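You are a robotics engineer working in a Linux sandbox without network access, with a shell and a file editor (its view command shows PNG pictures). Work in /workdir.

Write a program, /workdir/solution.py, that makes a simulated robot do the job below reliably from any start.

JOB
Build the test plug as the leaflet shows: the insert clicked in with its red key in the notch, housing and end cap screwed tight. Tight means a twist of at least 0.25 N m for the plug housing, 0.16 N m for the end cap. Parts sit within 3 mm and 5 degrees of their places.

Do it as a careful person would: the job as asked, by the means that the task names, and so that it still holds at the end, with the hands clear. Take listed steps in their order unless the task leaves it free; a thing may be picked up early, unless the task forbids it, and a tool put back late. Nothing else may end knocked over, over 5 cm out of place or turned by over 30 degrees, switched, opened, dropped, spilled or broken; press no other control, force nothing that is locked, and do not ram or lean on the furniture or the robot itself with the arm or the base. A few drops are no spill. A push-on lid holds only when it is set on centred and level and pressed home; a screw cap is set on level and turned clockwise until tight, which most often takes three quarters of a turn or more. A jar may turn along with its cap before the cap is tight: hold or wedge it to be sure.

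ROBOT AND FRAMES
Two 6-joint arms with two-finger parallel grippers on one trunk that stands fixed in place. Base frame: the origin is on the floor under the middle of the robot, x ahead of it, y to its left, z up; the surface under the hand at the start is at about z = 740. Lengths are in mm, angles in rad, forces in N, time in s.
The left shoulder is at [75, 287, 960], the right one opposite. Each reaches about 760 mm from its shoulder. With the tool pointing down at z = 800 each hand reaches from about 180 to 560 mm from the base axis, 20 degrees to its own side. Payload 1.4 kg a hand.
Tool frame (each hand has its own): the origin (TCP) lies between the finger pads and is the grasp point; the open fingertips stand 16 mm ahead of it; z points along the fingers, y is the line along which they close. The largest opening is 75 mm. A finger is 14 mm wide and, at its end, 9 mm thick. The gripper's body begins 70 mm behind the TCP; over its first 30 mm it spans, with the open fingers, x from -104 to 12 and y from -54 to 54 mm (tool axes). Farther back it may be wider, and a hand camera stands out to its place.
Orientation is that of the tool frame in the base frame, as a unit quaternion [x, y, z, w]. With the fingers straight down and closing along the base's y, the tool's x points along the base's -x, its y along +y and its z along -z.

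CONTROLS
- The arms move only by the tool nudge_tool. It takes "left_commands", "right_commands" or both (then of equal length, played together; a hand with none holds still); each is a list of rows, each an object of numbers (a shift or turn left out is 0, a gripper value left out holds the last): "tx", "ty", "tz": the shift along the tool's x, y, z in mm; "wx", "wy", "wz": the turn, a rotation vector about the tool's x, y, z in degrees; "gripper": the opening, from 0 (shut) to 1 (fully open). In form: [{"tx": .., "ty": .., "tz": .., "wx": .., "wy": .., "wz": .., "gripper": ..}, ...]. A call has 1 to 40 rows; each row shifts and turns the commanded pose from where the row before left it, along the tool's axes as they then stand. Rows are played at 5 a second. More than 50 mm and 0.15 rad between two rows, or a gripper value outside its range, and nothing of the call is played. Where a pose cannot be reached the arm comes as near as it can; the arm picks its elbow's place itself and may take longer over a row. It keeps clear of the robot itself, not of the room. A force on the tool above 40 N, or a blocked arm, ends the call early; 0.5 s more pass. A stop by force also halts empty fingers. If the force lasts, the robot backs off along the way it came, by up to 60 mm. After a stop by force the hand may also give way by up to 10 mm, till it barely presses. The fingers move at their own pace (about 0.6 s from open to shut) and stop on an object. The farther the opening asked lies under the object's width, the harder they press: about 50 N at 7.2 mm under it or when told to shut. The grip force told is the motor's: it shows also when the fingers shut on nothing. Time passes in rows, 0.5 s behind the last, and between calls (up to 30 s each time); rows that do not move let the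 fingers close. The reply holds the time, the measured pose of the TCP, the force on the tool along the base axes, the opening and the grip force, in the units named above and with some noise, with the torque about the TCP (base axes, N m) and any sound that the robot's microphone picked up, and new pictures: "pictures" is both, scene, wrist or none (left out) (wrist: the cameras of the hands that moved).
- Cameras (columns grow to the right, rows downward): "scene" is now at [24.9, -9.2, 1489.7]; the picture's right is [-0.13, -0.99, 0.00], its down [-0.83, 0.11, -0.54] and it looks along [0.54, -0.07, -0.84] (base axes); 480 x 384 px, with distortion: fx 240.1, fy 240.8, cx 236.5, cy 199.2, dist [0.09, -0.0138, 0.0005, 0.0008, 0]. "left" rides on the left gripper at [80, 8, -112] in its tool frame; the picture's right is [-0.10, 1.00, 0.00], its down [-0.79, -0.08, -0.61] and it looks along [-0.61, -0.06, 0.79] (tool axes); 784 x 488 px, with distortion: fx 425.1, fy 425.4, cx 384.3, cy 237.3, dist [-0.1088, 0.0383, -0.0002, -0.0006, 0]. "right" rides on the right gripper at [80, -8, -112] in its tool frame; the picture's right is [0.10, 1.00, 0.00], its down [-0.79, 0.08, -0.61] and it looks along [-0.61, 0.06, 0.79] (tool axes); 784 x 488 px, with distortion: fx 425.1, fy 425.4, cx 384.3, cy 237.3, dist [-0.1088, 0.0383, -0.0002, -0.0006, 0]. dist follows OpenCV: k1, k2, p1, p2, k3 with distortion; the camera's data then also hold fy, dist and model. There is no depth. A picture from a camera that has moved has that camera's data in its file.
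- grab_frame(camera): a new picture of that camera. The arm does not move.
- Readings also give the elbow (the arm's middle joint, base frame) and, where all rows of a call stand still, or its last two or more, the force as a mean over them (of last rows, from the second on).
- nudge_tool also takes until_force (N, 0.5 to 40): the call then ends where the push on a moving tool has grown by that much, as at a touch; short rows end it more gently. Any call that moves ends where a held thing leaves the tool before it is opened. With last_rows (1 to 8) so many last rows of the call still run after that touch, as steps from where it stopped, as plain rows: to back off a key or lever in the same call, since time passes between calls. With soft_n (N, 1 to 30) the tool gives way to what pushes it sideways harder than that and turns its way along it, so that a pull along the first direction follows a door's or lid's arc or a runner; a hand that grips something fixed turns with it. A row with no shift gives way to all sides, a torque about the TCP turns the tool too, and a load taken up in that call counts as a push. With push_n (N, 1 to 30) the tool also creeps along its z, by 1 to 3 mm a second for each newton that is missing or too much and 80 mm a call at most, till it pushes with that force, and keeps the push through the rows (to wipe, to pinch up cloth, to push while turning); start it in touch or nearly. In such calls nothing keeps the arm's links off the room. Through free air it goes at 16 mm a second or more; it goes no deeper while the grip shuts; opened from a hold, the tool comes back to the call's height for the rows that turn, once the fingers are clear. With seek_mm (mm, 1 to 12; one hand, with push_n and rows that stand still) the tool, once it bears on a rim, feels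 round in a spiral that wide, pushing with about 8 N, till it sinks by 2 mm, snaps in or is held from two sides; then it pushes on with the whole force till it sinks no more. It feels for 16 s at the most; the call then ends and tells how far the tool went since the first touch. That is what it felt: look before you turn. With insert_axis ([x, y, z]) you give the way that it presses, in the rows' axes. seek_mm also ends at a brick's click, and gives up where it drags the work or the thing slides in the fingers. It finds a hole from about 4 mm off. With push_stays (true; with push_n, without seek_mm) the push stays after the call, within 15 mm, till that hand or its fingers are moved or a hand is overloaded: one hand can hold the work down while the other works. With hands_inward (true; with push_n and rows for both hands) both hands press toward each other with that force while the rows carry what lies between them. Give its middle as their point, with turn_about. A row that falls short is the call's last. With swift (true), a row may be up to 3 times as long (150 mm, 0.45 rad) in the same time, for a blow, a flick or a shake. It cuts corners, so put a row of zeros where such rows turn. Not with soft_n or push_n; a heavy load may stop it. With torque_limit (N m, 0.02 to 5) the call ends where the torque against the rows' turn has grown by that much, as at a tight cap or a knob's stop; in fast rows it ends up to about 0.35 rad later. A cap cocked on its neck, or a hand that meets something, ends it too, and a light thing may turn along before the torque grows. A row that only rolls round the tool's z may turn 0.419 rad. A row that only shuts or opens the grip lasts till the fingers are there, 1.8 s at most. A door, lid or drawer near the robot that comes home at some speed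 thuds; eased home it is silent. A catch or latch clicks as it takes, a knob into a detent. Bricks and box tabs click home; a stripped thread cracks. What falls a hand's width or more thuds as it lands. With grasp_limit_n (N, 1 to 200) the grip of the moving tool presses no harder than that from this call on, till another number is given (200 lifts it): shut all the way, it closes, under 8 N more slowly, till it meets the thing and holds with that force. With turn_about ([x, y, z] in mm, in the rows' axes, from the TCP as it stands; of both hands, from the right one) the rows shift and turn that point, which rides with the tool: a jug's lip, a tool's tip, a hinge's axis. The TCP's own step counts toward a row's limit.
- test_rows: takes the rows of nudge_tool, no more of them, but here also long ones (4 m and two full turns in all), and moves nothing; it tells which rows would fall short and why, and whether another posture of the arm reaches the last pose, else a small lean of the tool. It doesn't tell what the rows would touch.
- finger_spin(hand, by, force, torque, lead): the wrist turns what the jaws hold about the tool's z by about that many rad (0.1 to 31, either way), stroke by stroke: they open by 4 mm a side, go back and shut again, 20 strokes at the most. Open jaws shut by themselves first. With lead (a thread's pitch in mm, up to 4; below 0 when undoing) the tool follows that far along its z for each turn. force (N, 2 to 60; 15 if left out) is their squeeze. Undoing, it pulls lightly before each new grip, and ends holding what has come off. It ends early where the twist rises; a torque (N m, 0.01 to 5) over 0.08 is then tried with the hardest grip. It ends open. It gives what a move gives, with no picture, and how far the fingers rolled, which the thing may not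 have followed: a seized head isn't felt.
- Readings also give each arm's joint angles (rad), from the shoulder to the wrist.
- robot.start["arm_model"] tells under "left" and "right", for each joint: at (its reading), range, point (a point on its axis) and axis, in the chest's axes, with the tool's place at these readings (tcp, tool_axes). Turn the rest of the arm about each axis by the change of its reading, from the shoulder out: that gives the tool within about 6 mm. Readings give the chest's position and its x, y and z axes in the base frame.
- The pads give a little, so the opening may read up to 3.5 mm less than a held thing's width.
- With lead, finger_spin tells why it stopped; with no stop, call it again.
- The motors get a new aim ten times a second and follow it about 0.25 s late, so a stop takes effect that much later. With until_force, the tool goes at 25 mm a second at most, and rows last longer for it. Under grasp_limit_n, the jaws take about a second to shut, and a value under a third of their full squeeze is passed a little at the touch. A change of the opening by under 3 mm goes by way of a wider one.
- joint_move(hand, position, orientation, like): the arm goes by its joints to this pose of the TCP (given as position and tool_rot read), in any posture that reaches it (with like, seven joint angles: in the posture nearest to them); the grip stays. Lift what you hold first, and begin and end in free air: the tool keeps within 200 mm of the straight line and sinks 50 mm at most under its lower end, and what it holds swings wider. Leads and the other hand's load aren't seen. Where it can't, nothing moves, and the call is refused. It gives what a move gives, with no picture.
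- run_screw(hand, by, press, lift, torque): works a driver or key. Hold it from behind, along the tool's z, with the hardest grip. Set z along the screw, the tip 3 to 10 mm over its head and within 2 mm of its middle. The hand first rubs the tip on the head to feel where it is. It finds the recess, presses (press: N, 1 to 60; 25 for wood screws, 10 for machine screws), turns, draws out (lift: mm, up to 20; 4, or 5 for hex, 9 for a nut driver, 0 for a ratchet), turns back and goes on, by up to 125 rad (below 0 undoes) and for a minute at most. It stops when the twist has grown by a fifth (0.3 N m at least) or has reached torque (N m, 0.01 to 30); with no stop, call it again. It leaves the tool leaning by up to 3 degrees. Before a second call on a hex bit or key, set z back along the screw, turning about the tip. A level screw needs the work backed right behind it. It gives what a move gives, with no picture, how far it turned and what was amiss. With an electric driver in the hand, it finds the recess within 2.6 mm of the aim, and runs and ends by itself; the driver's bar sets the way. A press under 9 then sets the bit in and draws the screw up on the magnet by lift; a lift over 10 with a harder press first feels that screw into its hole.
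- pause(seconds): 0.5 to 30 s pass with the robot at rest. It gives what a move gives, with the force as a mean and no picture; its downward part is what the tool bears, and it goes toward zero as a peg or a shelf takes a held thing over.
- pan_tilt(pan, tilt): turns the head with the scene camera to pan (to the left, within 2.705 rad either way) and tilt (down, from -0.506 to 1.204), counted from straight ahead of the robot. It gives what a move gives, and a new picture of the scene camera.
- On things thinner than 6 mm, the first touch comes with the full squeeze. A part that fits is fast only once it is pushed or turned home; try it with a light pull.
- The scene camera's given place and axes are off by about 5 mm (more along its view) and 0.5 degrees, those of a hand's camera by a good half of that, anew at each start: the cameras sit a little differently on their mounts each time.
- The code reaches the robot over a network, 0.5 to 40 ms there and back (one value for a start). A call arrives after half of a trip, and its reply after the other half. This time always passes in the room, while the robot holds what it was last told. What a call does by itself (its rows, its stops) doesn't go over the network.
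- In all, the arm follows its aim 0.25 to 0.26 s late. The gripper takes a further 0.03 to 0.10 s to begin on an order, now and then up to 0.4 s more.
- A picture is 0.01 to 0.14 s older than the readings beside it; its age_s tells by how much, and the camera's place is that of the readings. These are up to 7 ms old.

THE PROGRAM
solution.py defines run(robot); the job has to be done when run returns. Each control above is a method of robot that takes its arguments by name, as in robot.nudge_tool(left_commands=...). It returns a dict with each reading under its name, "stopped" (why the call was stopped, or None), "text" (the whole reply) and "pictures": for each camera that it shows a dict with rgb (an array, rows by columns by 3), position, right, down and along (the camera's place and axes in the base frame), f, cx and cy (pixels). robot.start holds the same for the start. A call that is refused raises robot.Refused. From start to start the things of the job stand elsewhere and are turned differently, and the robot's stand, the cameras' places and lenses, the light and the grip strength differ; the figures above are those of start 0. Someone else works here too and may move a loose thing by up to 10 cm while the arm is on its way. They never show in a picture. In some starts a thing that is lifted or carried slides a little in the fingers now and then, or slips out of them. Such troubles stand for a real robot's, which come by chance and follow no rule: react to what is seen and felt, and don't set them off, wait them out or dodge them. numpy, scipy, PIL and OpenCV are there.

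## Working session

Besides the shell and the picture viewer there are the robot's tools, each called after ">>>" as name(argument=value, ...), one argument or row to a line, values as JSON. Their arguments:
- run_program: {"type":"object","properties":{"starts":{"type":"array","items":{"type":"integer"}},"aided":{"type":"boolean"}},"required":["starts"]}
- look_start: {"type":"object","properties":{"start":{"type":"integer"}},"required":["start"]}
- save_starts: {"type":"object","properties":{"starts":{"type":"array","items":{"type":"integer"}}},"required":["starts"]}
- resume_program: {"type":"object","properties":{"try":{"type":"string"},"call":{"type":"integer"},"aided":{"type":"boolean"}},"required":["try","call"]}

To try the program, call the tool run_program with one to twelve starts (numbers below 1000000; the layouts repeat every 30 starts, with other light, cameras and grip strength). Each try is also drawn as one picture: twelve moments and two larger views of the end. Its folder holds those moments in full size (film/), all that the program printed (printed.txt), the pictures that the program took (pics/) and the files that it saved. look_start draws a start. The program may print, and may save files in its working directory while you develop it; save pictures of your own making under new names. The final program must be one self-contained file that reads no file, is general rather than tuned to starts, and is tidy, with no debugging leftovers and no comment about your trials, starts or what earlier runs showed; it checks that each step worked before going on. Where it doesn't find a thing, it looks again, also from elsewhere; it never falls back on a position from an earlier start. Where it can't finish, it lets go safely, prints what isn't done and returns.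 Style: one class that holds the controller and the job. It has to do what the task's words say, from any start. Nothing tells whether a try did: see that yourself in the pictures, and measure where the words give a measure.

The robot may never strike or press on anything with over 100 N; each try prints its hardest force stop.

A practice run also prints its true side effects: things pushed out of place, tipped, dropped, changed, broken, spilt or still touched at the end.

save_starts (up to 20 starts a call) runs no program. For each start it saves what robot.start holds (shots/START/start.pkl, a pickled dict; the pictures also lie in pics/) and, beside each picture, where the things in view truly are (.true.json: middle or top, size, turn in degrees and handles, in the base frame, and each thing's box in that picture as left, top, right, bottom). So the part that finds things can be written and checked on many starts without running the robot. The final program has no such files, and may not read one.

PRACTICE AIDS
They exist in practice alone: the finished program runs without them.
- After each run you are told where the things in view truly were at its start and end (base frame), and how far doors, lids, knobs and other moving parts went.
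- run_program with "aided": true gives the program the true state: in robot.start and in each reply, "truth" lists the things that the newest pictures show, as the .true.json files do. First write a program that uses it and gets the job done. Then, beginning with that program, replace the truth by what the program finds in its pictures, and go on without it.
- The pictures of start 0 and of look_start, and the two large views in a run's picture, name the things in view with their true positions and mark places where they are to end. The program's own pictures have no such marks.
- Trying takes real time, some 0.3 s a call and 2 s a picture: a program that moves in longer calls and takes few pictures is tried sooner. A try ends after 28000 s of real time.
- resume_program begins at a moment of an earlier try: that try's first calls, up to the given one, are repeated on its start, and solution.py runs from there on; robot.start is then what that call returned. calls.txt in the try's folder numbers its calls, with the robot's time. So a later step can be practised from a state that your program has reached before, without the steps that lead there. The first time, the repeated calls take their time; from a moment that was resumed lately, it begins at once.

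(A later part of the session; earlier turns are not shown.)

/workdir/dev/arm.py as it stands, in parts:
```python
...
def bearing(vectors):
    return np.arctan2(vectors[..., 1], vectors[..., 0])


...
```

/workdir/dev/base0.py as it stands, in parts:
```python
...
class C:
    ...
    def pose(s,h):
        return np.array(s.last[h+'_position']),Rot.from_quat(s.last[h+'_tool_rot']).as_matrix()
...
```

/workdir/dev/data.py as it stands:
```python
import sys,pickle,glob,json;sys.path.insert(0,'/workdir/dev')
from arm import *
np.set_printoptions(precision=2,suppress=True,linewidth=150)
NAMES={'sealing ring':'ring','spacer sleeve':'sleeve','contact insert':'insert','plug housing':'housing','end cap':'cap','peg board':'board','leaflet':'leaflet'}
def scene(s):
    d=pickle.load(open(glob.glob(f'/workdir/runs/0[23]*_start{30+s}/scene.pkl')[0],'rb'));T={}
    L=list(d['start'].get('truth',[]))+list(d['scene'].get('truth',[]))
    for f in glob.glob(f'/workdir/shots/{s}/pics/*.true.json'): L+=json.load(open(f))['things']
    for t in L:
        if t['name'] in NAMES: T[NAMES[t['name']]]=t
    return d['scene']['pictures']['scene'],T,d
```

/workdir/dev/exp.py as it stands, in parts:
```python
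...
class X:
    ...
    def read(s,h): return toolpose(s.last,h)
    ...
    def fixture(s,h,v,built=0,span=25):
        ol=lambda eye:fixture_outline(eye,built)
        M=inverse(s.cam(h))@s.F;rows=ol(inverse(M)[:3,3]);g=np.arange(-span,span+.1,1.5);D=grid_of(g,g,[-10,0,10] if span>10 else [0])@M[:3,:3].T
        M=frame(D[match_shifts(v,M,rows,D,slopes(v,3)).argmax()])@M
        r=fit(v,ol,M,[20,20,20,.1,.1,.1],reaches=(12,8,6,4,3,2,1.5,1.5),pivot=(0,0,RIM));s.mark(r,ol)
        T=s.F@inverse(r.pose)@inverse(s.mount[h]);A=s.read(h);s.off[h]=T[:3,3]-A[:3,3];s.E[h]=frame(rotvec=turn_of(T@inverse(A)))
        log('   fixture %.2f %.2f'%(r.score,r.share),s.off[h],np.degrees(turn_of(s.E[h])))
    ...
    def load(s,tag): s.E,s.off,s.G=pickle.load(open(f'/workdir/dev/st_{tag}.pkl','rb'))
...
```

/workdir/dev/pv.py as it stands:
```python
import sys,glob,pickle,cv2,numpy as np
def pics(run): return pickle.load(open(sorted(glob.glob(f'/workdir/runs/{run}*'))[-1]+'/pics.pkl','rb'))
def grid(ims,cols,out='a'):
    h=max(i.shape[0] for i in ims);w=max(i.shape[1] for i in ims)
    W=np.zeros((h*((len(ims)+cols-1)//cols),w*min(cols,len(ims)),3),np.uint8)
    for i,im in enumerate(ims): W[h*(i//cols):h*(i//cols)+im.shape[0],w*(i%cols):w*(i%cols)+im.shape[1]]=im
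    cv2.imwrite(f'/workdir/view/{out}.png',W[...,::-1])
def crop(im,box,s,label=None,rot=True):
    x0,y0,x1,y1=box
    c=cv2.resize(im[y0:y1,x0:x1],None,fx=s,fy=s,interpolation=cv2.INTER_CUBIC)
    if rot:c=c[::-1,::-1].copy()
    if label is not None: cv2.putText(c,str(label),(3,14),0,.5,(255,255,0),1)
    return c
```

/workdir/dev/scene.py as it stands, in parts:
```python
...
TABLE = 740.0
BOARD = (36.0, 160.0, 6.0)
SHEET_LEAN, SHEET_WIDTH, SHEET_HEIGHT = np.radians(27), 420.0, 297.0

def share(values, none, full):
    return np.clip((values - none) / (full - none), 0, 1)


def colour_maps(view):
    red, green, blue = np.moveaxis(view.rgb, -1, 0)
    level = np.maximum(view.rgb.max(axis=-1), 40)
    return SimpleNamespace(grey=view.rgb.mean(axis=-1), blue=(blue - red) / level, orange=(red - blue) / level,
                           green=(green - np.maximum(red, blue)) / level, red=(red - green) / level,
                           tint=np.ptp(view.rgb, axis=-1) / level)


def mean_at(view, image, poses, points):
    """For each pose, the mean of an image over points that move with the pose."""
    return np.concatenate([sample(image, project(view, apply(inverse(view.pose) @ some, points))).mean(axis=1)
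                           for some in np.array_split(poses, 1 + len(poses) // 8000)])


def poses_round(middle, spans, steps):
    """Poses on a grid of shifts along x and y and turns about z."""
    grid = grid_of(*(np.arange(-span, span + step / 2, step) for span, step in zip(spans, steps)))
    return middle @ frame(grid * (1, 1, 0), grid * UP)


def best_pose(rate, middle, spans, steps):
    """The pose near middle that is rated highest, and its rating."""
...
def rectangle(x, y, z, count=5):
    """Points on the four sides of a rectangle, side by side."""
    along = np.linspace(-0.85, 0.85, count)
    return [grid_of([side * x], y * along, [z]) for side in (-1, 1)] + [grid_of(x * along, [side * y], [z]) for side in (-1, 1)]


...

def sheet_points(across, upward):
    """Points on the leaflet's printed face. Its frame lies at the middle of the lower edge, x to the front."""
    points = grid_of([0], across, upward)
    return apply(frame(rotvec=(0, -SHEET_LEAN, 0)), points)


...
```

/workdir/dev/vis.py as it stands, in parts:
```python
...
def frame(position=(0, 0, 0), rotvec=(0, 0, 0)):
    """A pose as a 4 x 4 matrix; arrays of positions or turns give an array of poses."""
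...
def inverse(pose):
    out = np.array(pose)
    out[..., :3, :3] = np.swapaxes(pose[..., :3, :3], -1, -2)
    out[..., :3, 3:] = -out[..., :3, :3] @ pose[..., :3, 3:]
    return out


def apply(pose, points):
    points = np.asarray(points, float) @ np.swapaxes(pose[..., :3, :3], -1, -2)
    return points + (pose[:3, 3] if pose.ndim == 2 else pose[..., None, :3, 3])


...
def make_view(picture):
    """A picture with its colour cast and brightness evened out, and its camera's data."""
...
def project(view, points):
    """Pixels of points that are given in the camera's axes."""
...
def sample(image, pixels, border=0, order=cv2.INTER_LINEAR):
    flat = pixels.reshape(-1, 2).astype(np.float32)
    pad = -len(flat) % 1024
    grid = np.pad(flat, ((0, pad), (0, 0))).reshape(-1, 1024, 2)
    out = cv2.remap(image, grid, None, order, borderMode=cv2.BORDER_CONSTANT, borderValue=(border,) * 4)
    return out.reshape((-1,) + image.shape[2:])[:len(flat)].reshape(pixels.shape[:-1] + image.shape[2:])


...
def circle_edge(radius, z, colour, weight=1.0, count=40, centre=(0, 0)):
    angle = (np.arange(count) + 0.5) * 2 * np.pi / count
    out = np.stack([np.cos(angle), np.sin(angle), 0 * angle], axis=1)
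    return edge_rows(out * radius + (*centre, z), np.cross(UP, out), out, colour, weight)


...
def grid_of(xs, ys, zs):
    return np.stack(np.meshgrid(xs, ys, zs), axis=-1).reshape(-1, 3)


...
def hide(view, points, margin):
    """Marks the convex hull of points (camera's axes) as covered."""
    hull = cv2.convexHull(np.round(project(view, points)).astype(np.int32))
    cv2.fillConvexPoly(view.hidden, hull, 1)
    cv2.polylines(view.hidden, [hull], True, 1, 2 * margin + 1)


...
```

View /workdir/view/a.png

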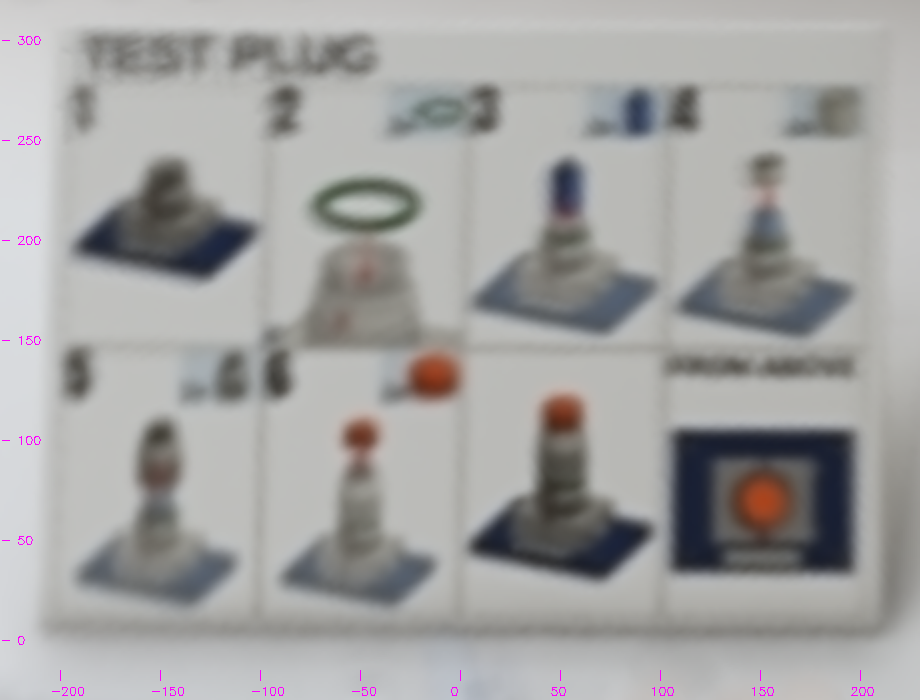

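```bash
cd /workdir && python3 - <<'E'
s=open('dev/scene.py').read()
i=s.index('def sheet_points')
s=s[:i]+'''def on_sheet(places):
    """Points on the leaflet's printed face. Its frame lies at the middle of the lower edge, with x to the front."""
    return apply(frame(rotvec=(0, -SHEET_LEAN, 0)), np.pad(places, ((0, 0), (1, 0))))


def find_leaflet(view, board):
    """The leaflet, which leans behind the board, from the colours of its print."""
    maps = colour_maps(view)
    marks = [(share(maps.orange, 0.25, 0.7), [(151, 69), (51, 114), (-13, 132), (-49, 102)]),
             (share(maps.blue, 0.05, 0.4), [(114, 90), (114, 50), (188, 90), (188, 50), (151, 98), (15, 50), (65, 39), (85, 53),
                                            (-180, 197), (-130, 188), (-110, 203), (53, 228), (89, 264)]),
             (share(maps.grey, 150, 70), [(y, 293) for y in range(-185, -40, 12)] + [(y, 136) for y in range(108, 200, 12)])]
    marks = [(cv2.GaussianBlur(image, (0, 0), 1.2), on_sheet(places)) for image, places in marks]
    return best_pose(lambda poses: np.mean([mean_at(view, image, poses, points) for image, points in marks], axis=0),
                     board @ frame((-170, 0, 0)), (140, 240, 0.6), (8, 8, 0.06))


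def drum(radius, low, high, count=12):
    return np.vstack([circle_edge(radius, z, ANY, count=count)[:, :3] for z in (low, high)])


def oddness(view, board):
    """How far each pixel differs from the bare bench and the bare board."""
    grey = colour_maps(view).grey
    corners = project(view, apply(inverse(view.pose) @ board, np.vstack(rectangle(*BOARD, 20) + [
        grid_of((-BOARD[0], BOARD[0]), (-BOARD[1], BOARD[1]), (0, BOARD[2]))])))
    cover = np.zeros(grey.shape, np.uint8)
    cv2.fillConvexPoly(cover, cv2.convexHull(np.round(corners * 16).astype(np.int32)), 255, shift=4)
    bare = (cv2.dilate(cover | view.hidden, np.ones((5, 5), np.uint8)) == 0) & (grey > 110)
    size = view.focal[0] / np.linalg.norm(view.pose[:3, 3] - board[:3, 3])
    filled = (cv2.GaussianBlur(grey * bare, (0, 0), 60 * size) + 0.2) / (cv2.GaussianBlur(bare * np.float32(1), (0, 0), 60 * size) + 1e-3)
    bench = cv2.medianBlur(np.clip(np.where((cover | view.hidden) > 0, filled, grey), 0, 255).astype(np.uint8), 2 * int(60 * size) + 1)
    expected = np.where(cover > 0, np.median(grey[cover > 0]) if cover.any() else 0, bench).astype(np.float32)
    slack = np.ones((2 * int(1 + 2 * size) + 1,) * 2, np.uint8)
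    odd = np.maximum(np.maximum(grey - cv2.dilate(expected, slack), cv2.erode(expected, slack) - grey) - 6, 0)
    return odd / (odd + 25)


def find_spots(view, board, fixture, names, shunned):
    """The likeliest place of each named part, and its rating. Shunned places are those where it was sought in vain."""
    maps, odd = colour_maps(view), oddness(view, board)
    grey = odd * share(maps.tint, 0.45, 0.25)
    images = {"ring": share(maps.green, 0.03, 0.25), "cap": share(maps.orange, 0.4, 0.7) * share(maps.red, 0.2, 0.35),
              "insert": share(maps.blue, 0.35, 0.7), "housing": grey, "sleeve": grey}
    poses = poses_round(frame((450, 0, TABLE)), (330, 560, 0), (4, 4, 1))
    near = np.minimum(*(np.linalg.norm(poses[:, :2, 3] - thing[:2, 3], axis=1) for thing in (board, fixture)))
    poses, weight = poses[near < 450], share(near, 520, 280)[near < 450]
    poses[:, 2, 3] += BOARD[2] * (np.abs(apply(inverse(board), poses[:, :3, 3])[:, :2]) < BOARD[:2]).all(axis=1)
    free, spots = np.float32(1) - (view.hidden > 0), {}
    for name in (name for name in images if name in names):
        radius, height = SIZES[name]
        if name == "ring":
            points = drum(radius - 2, 4, 11)
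        else:
            points = np.vstack([drum(0.6 * radius, 0.3 * height, 0.6 * height, 8), drum(5, 0.8 * height, height, 6)])
        rating = weight * mean_at(view, images[name] * free, poses, points)
        for place in shunned.get(name, ()):
            rating[np.linalg.norm(poses[:, :2, 3] - place[:2], axis=1) < 25] = 0
        spots[name] = poses[rating.argmax()], rating.max()
        outline = project(view, apply(inverse(view.pose) @ spots[name][0], drum(radius + 6, 0, height + 10)))
        free = np.minimum(free, cv2.fillConvexPoly(np.ones_like(free), cv2.convexHull(outline.round().astype(np.int32)), 0.3))
    return spots


def hide_scenery(view, fixture, leaflet, height):
    to_camera = inverse(view.pose)
    hide(view, apply(to_camera @ fixture, grid_of((-50, 50), (-65, 65), (-FOOT, PLATE))), 1)
    hide(view, apply(to_camera @ fixture, grid_of((-30, 30), (-36, 36), (PLATE, BLOCK))), 1)
    hide(view, apply(to_camera @ fixture, drum(22, BLOCK, height)), 1)
    hide(view, apply(to_camera @ leaflet, on_sheet([(y, z) for y in (-218, 0, 218) for z in (-8, 150, 310)])), 1)
'''
s=s.replace('SHEET_LEAN, SHEET_WIDTH','SIZES = {"ring": (21.2, 4.2), "insert": (13, 49), "sleeve": (12.6, 21), "housing": (21, 61.4), "cap": (17, 19.4)}\nSHEET_LEAN, SHEET_WIDTH')
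open('dev/scene.py','w').write(s)
E
cat > dev/tscene2.py <<'E'
from data import *
from scene import *
from pv import *
import time
out=pickle.load(open('/workdir/dev/scenes.pkl','rb'))
for s in range(30):
    p,T,_=scene(s);v=make_view(p);B,F,L=out[s];t=time.time();L,rl=find_leaflet(v,B);out[s]=B,F,L
    yaw=lambda P:np.degrees(bearing(P[:3,0]));w=lambda a:(a+90)%180-90
    eb=B[:2,3]-T['board']['centre'][:2];txt=''
    if 'leaflet' in T:
        c=T['leaflet'];txt='%s %.0f'%(apply(inverse(L),np.array(c['centre'])+[*eb,0])[:2].round(),w(yaw(L)-c['yaw']-90))
    hide_scenery(v,F,L,RIM);S=find_spots(v,B,F,SIZES,{})
    print(s,'L %.2f'%rl,txt,*['%s %.2f %.0f;'%(n[:3],r,np.linalg.norm(P[:2,3]-eb-T[n]['centre'][:2])) for n,(P,r) in S.items()],'%.1f'%(time.time()-t))
pickle.dump(out,open('/workdir/dev/scenes.pkl','wb'))
E
python3 dev/tscene2.py
```

```text
0 L 0.59 [-94.  -0.] -1 rin 0.53 5; cap 0.96 4; ins 0.80 9; hou 0.74 24; sle 0.79 2; 1.3
1 L 0.59 [-94.   3.] -0 rin 0.49 7; cap 1.00 4; ins 0.65 5; hou 0.70 37; sle 0.77 4; 1.7
2 L 0.51  rin 0.76 2; cap 0.97 6; ins 0.88 13; hou 0.76 20; sle 0.74 223; 1.8
3 L 0.58 [-93.  -3.] -1 rin 0.81 2; cap 1.00 3; ins 0.88 9; hou 0.75 28; sle 0.77 4; 1.7
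4 L 0.55 [-95.  -3.] -1 rin 0.71 5; cap 0.62 6; ins 0.71 4; hou 0.76 13; sle 0.73 4; 1.7
5 L 0.65 [-95.  -3.] -1 rin 0.83 2; cap 1.00 2; ins 0.76 8; hou 0.75 21; sle 0.77 380; 1.8
6 L 0.39  rin 0.76 1; cap 0.89 5; ins 0.51 6; hou 0.76 18; sle 0.78 386; 1.8
7 L 0.55 [-96.   0.] -0 rin 0.76 6; cap 0.94 0; ins 0.44 2; hou 0.73 17; sle 0.78 9; 1.9
8 L 0.45 [-98.   5.] 1 rin 0.47 5; cap 0.50 18; ins 0.82 6; hou 0.61 19; sle 0.70 535; 2.1
9 L 0.46 [-95.   2.] -0 rin 0.69 6; cap 0.81 4; ins 0.70 11; hou 0.78 6; sle 0.66 487; 1.7
10 L 0.61 [-95.  -2.] -0 rin 0.87 3; cap 0.91 2; ins 0.64 7; hou 0.72 23; sle 0.77 6; 1.8
11 L 0.47  rin 0.67 3; cap 0.99 2; ins 0.44 1; hou 0.58 17; sle 0.62 4; 1.8
12 L 0.55 [-94.   1.] 0 rin 0.80 1; cap 0.98 6; ins 0.67 8; hou 0.70 476; sle 0.78 5; 1.8
13 L 0.56 [-95.  -4.] -1 rin 0.64 3; cap 1.00 1; ins 0.44 11; hou 0.79 10; sle 0.77 331; 1.7
14 L 0.53  rin 0.76 0; cap 0.95 1; ins 0.49 3; hou 0.75 21; sle 0.71 4; 1.5
15 L 0.64 [-94.   0.] -1 rin 0.87 5; cap 1.00 2; ins 0.72 1; hou 0.74 19; sle 0.76 6; 1.9
16 L 0.46 [-97.   2.] 0 rin 0.51 7; cap 0.86 2; ins 0.57 11; hou 0.78 20; sle 0.78 389; 1.8
17 L 0.61 [-96.   1.] -0 rin 0.72 2; cap 0.83 1; ins 0.62 4; hou 0.75 24; sle 0.76 427; 1.7
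18 L 0.55  rin 0.34 6; cap 0.82 2; ins 0.56 5; hou 0.75 19; sle 0.84 2; 1.8
19 L 0.57 [-97.  -1.] -0 rin 0.61 3; cap 0.56 8; ins 0.19 7; hou 0.61 10; sle 0.50 268; 1.9
20 L 0.64 [-98.   3.] 1 rin 0.80 5; cap 0.91 5; ins 0.87 7; hou 0.74 24; sle 0.76 9; 1.8
21 L 0.68  rin 0.88 2; cap 0.88 5; ins 0.77 6; hou 0.71 17; sle 0.76 4; 1.7
22 L 0.66 [-99.   7.] 1 rin 0.78 1; cap 0.93 9; ins 0.75 32; hou 0.68 268; sle 0.76 2; 1.9
23 L 0.34  rin 0.58 5; cap 0.99 1; ins 0.47 3; hou 0.78 9; sle 0.68 5; 1.8
24 L 0.52 [-96.   0.] -1 rin 0.47 3; cap 0.46 5; ins 0.74 6; hou 0.68 9; sle 0.78 2; 1.8
25 L 0.59 [-100.    1.] -1 rin 0.44 3; cap 0.95 2; ins 0.54 14; hou 0.79 13; sle 0.78 421; 1.5
26 L 0.51  rin 0.71 3; cap 0.83 3; ins 0.72 10; hou 0.75 21; sle 0.74 9; 1.7
27 L 0.68 [-93.   0.] -0 rin 0.87 2; cap 1.00 2; ins 0.73 5; hou 0.70 15; sle 0.74 4; 1.7
28 L 0.63 [-95.  -1.] 1 rin 0.81 3; cap 0.89 1; ins 0.76 8; hou 0.72 27; sle 0.78 3; 1.5
29 L 0.61  rin 0.57 4; cap 0.58 6; ins 0.46 4; hou 0.78 19; sle 0.80 1; 1.4
```

```bash
cd /workdir && cat > dev/tscene3.py <<'E'
from data import *
from scene import *
from pv import *
out=pickle.load(open('/workdir/dev/scenes.pkl','rb'));ims=[]
for s in map(int,sys.argv[1:]):
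    p,T,_=scene(s);v=make_view(p);B,F,L=out[s]
    hide_scenery(v,F,L,RIM);S=find_spots(v,B,F,SIZES,{});o=oddness(v,B)*(v.hidden==0)
    im=cv2.resize(np.clip(v.rgb*.7+o[...,None]*[160,-100,-100],0,255).astype(np.uint8),None,fx=2,fy=2,interpolation=cv2.INTER_CUBIC)
    for n,(P,r) in S.items():
        px=(project(v,apply(inverse(v.pose)@P,drum(SIZES[n][0],0,SIZES[n][1])))+.25)*2;cv2.polylines(im,[cv2.convexHull(px.round().astype(np.int32))],True,(0,255,255),1)
    c=(project(v,apply(inverse(v.pose)@B,[60,0,0]))*2).astype(int);ims.append(im[max(0,c[1]-190):c[1]+230,max(0,c[0]-250):c[0]+250])
grid(ims,3)
E
rm -f view/a.png; python3 dev/tscene3.py 2 5 8 12 19 22
```

```text
(no output)
```

View /workdir/view/a.png

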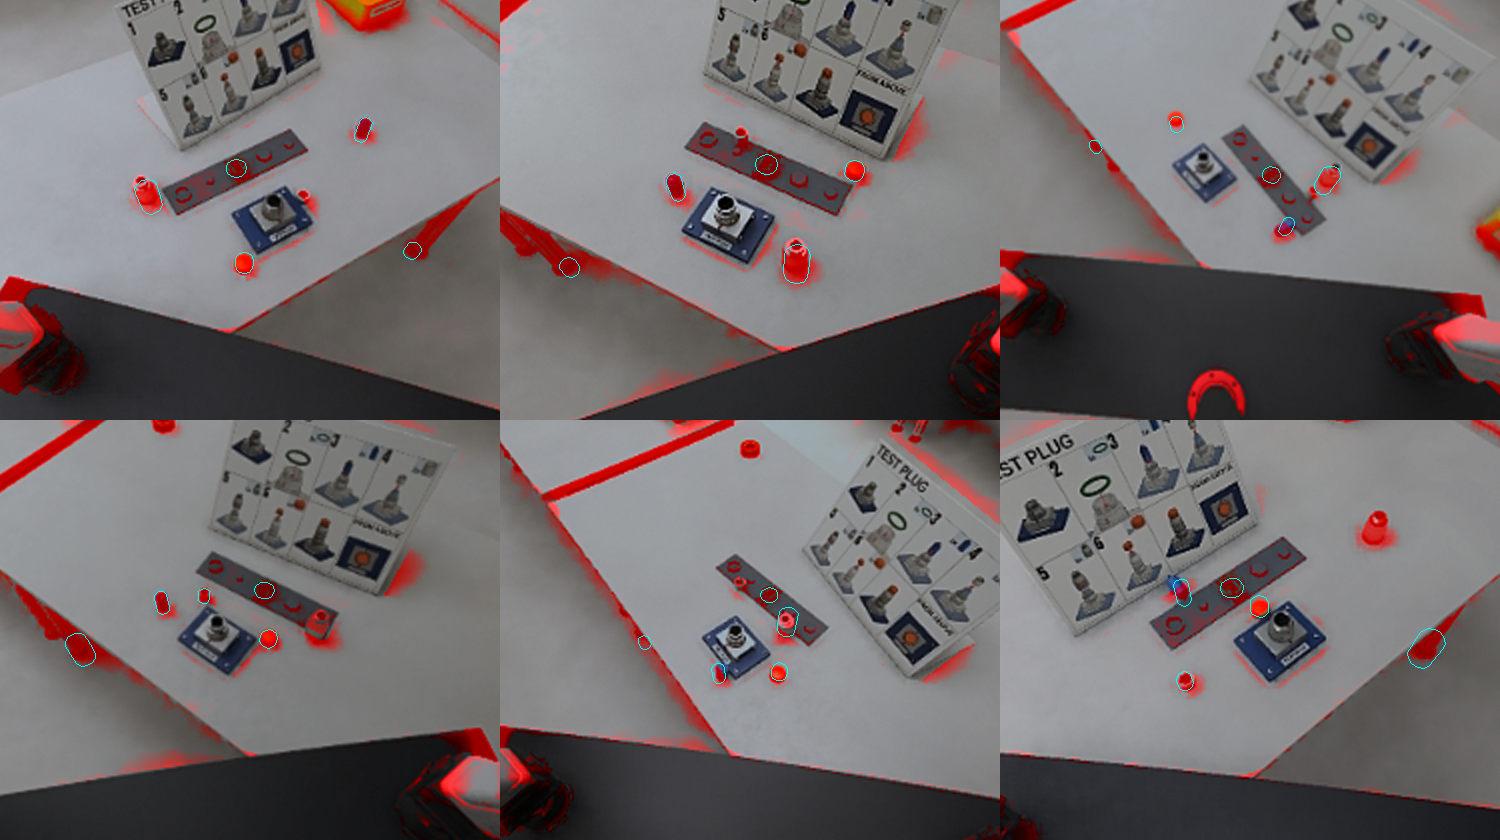

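```bash
cd /workdir && python3 - <<'E'
s=open('dev/scene.py').read()
s=s.replace('''def drum(''','''def find_brink(view, board, fixture):
    """The bench's front edge, as a frame on it whose x points off the bench."""
    grey = colour_maps(view).grey
    step = cv2.morphologyEx(cv2.GaussianBlur(grey, (0, 0), 0.7), cv2.MORPH_GRADIENT, np.ones((3, 3), np.uint8))
    sharp, line = step / (step + 12), grid_of([0], np.linspace(-450, 450, 90), [0])
    front = board @ frame((apply(inverse(board), fixture[:3, 3])[0] + 200, 0, 0))
    return best_pose(lambda poses: mean_at(view, sharp, poses, line) - mean_at(view, sharp, poses, line - (18, 0, 0)),
                     front, (130, 0, 0.3), (3, 1, 0.012))


def drum(''')
i=s.index('def oddness');j=s.index('def hide_scenery')
s=s[:i]+'''def oddness(view, board, size):
    """How far each pixel differs from the bare bench and the bare board; size is in pixels to the mm."""
    grey = colour_maps(view).grey
    corners = project(view, apply(inverse(view.pose) @ board, np.vstack(rectangle(*BOARD, 20) + [
        grid_of((-BOARD[0], BOARD[0]), (-BOARD[1], BOARD[1]), (0, BOARD[2]))])))
    cover = np.zeros(grey.shape, np.uint8)
    cv2.fillConvexPoly(cover, cv2.convexHull(np.round(corners * 16).astype(np.int32)), 1, shift=4)
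    bare = np.float32((cv2.dilate(cover | view.hidden, np.ones((5, 5), np.uint8)) == 0) & (grey > 110))
    filled = (cv2.GaussianBlur(grey * bare, (0, 0), 60 * size) + 0.2) / (cv2.GaussianBlur(bare, (0, 0), 60 * size) + 1e-3)
    bench = cv2.medianBlur(np.uint8(np.clip(np.where(cover | view.hidden, filled, grey), 0, 255)), 2 * int(60 * size) + 1)
    expected = np.float32(np.where(cover, np.median(grey[cover > 0]) if cover.any() else 0, bench))
    slack = np.ones((2 * int(1 + 2 * size) + 1,) * 2, np.uint8)
    odd = np.maximum(np.maximum(grey - cv2.dilate(expected, slack), cv2.erode(expected, slack) - grey) - 6, 0)
    return odd / (odd + 25)


def find_spots(view, bench, names, shunned):
    """The likeliest place of each named part, and its rating. Shunned places are those where it was sought in vain."""
    size = view.focal[0] * -view.pose[2, 2] / (view.pose[2, 3] - TABLE)
    maps = colour_maps(view)
    plain = share(maps.tint, 0.5, 0.3)
    grey = oddness(view, bench.board, size) * plain
    disc = cv2.getStructuringElement(cv2.MORPH_ELLIPSE, (2 * int(10 * size + 0.5) + 1,) * 2)
    holes = share(cv2.morphologyEx(maps.grey, cv2.MORPH_BLACKHAT, disc), 10, 110) * grey
    images = {"ring": share(maps.green, 0.03, 0.25), "cap": share(maps.orange, 0.3, 0.7) * share(maps.red, 0.1, 0.35),
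              "insert": share(maps.blue, 0.3, 0.7), "housing": grey, "sleeve": grey}
    poses = poses_round(bench.board, (320, 440, 0), (3, 3, 1))
    poses = poses[apply(inverse(bench.brink), poses[:, :3, 3])[:, 0] < -15]
    local = apply(inverse(bench.board), poses[:, :3, 3])
    poses[:, 2, 3] += BOARD[2] * (np.abs(local[:, :2]) < BOARD[:2]).all(axis=1)
    weight = share(np.linalg.norm(local, axis=1), 700, 330)
    free, spots = np.float32(view.hidden == 0), {}
    for name in (name for name in images if name in names):
        radius, height = SIZES[name]
        points = np.vstack([drum(0.7 * radius, 0.25 * height, 0.6 * height, 8), drum(0.3 * radius, 0.45 * height, 0.9 * height, 4)])
        rating = mean_at(view, images[name] * free, poses, drum(radius - 2, 4, 11) if name == "ring" else points)
        if images[name] is grey:
            rating *= 0.3 + 0.7 * mean_at(view, holes * free, poses, drum(3.5, height - 2, height, 3))
        for place in shunned.get(name, ()):
            rating[np.linalg.norm(poses[:, :2, 3] - place[:2], axis=1) < 25] = 0
        best = np.argmax(weight * rating)
        spots[name] = poses[best], rating[best]
        outline = project(view, apply(inverse(view.pose) @ poses[best], drum(radius + 5, 0, height + 5)))
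        free = np.minimum(free, cv2.fillConvexPoly(np.ones_like(free), cv2.convexHull(np.int32(outline.round())), 0.3))
    return spots


'''+s[j:]
open('dev/scene.py','w').write(s)
E
cat > dev/tscene2.py <<'E'
from data import *
from scene import *
from pv import *
import time
out=pickle.load(open('/workdir/dev/scenes.pkl','rb'))
for s in range(30):
    p,T,_=scene(s);v=make_view(p);B,F,L=out[s][:3];t=time.time();K,rk=find_brink(v,B,F);out[s]=B,F,L,K
    yaw=lambda P:np.degrees(bearing(P[:3,0]))
    eb=B[:2,3]-T['board']['centre'][:2]
    hide_scenery(v,F,L,RIM);S=find_spots(v,SimpleNamespace(board=B,brink=K),SIZES,{})
    print(s,'K %.2f %.0f %.0f'%(rk,(inverse(K)@F)[0,3],yaw(K)),*['%s %.2f %.0f;'%(n[:3],r,np.linalg.norm(P[:2,3]-eb-T[n]['centre'][:2])) for n,(P,r) in S.items()])
pickle.dump(out,open('/workdir/dev/scenes.pkl','wb'))
E
python3 dev/tscene2.py
```

```text
0 K 0.61 -150 135 rin 0.53 3; cap 0.95 3; ins 0.81 4; hou 0.53 110; sle 0.52 116;
1 K 0.41 -150 135 rin 0.52 7; cap 0.99 3; ins 0.63 2; hou 0.45 300; sle 0.36 329;
2 K 0.52 -148 -136 rin 0.77 2; cap 0.97 3; ins 0.86 9; hou 0.65 5; sle 0.51 3;
3 K 0.42 -151 134 rin 0.82 3; cap 1.00 3; ins 0.88 6; hou 0.58 254; sle 0.32 276;
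4 K 0.42 -148 135 rin 0.76 3; cap 0.62 1; ins 0.70 3; hou 0.65 6; sle 0.58 3;
5 K 0.53 -151 135 rin 0.83 2; cap 1.00 2; ins 0.78 5; hou 0.49 5; sle 0.32 5;
6 K 0.51 -151 135 rin 0.78 3; cap 0.89 3; ins 0.53 6; hou 0.61 1; sle 0.55 1;
7 K 0.52 -150 135 rin 0.78 3; cap 0.94 1; ins 0.42 9; hou 0.49 2; sle 0.65 2;
8 K 0.45 -148 136 rin 0.48 3; cap 0.52 5; ins 0.83 7; hou 0.31 5; sle 0.36 9;
9 K 0.52 -149 135 rin 0.69 5; cap 0.76 4; ins 0.76 11; hou 0.55 6; sle 0.33 354;
10 K 0.43 -148 135 rin 0.89 3; cap 0.90 4; ins 0.63 2; hou 0.54 203; sle 0.29 201;
11 K 0.54 -147 135 rin 0.67 3; cap 0.97 2; ins 0.47 6; hou 0.33 7; sle 0.46 3;
12 K 0.48 -151 136 rin 0.82 2; cap 0.97 6; ins 0.67 8; hou 0.44 238; sle 0.33 252;
13 K 0.50 -150 135 rin 0.65 2; cap 1.00 1; ins 0.40 10; hou 0.55 6; sle 0.40 2;
14 K 0.58 -150 135 rin 0.76 2; cap 0.94 1; ins 0.51 5; hou 0.62 2; sle 0.58 3;
15 K 0.41 -149 135 rin 0.88 5; cap 1.00 5; ins 0.73 2; hou 0.60 5; sle 0.56 9;
16 K 0.45 -149 135 rin 0.54 5; cap 0.86 1; ins 0.59 1; hou 0.57 2; sle 0.55 1;
17 K 0.54 -149 135 rin 0.74 3; cap 0.86 1; ins 0.62 10; hou 0.54 3; sle 0.64 2;
18 K 0.56 -148 136 rin 0.36 5; cap 0.84 3; ins 0.58 2; hou 0.58 4; sle 0.72 4;
19 K 0.54 -148 135 rin 0.63 5; cap 0.56 3; ins 0.20 5; hou 0.34 5; sle 0.27 5;
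20 K 0.54 -147 136 rin 0.82 3; cap 0.91 2; ins 0.90 4; hou 0.59 7; sle 0.67 5;
21 K 0.55 -151 135 rin 0.88 3; cap 0.89 4; ins 0.77 2; hou 0.59 6; sle 0.62 4;
22 K 0.52 -149 -135 rin 0.82 2; cap 0.85 6; ins 0.78 29; hou 0.62 7; sle 0.66 2;
23 K 0.59 -147 136 rin 0.59 7; cap 0.97 3; ins 0.48 7; hou 0.47 5; sle 0.53 7;
24 K 0.54 -149 135 rin 0.49 3; cap 0.53 2; ins 0.76 4; hou 0.57 4; sle 0.65 5;
25 K 0.49 -150 135 rin 0.46 3; cap 0.92 2; ins 0.51 11; hou 0.53 179; sle 0.34 185;
26 K 0.53 -149 135 rin 0.72 3; cap 0.84 1; ins 0.74 8; hou 0.57 4; sle 0.52 6;
27 K 0.40 -151 135 rin 0.85 3; cap 1.00 5; ins 0.76 3; hou 0.54 1; sle 0.65 4;
28 K 0.63 -150 135 rin 0.81 3; cap 0.91 1; ins 0.75 4; hou 0.57 1; sle 0.69 1;
29 K 0.52 -149 135 rin 0.61 3; cap 0.53 6; ins 0.52 5; hou 0.47 19; sle 0.69 1;
```

```bash
cd /workdir && python3 - <<'E'
s=open('dev/scene.py').read()
s=s.replace('''            rating *= 0.3 + 0.7 * mean_at(view, holes * free, poses, drum(3.5, height - 2, height, 3))
''','''            around = mean_at(view, grey * free, poses, drum(radius + 6, 0.4 * height, 0.6 * height))
            rating *= 0.3 + 0.7 * mean_at(view, holes * free, poses, drum(3.5, height - 2, height, 3))
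            rating *= 0.3 + around if name == "housing" else 1.2 - around
''')
open('dev/scene.py','w').write(s)
E
python3 dev/tscene2.py | sed 's/K.*hou/hou/' | paste - - -
```

```text
0 hou 0.33 2; sle 0.62 1;	1 hou 0.35 545; sle 0.56 5;	2 hou 0.43 5; sle 0.53 3;
3 hou 0.32 251; sle 0.31 276;	4 hou 0.44 6; sle 0.57 3;	5 hou 0.33 5; sle 0.30 17;
6 hou 0.38 4; sle 0.53 1;	7 hou 0.32 2; sle 0.57 2;	8 hou 0.18 5; sle 0.40 9;
9 hou 0.39 4; sle 0.27 354;	10 hou 0.20 203; sle 0.24 212;	11 hou 0.16 3; sle 0.45 3;
12 hou 0.17 238; sle 0.29 250;	13 hou 0.40 6; sle 0.39 2;	14 hou 0.40 2; sle 0.50 5;
15 hou 0.41 12; sle 0.51 9;	16 hou 0.36 2; sle 0.55 1;	17 hou 0.32 3; sle 0.60 4;
18 hou 0.39 1; sle 0.67 5;	19 hou 0.22 4; sle 0.25 3;	20 hou 0.44 7; sle 0.63 5;
21 hou 0.37 7; sle 0.60 4;	22 hou 0.47 1; sle 0.61 2;	23 hou 0.33 5; sle 0.54 7;
24 hou 0.38 4; sle 0.60 5;	25 hou 0.25 10; sle 0.59 3;	26 hou 0.34 4; sle 0.48 8;
27 hou 0.36 1; sle 0.64 4;	28 hou 0.42 1; sle 0.63 5;	29 hou 0.31 19; sle 0.63 4;
```

```bash
cd /workdir
python3 - <<'E'
import sys;sys.path.insert(0,'dev')
from data import *
from scene import *
for s in (8,11,16,19,25):
    p,T,_=scene(s);v=make_view(p);g=v.rgb.mean(2)
    for z in (893,):
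        xs=np.arange(60,260.);P=np.stack([xs,0*xs,0*xs+z],1);a=sample(g,project(v,apply(inverse(v.pose),P)))
        ys=np.arange(300,520.);Q=np.stack([0*ys+125,ys,0*ys+z],1);b=sample(g,project(v,apply(inverse(v.pose),Q)))
        print(s,z,xs[np.argmax(np.diff(a))],ys[np.argmax(np.diff(b))])
E
```

```text
8 893 148.0 405.0
11 893 153.0 404.0
16 893 178.0 374.0
19 893 151.0 412.0
25 893 179.0 405.0
```

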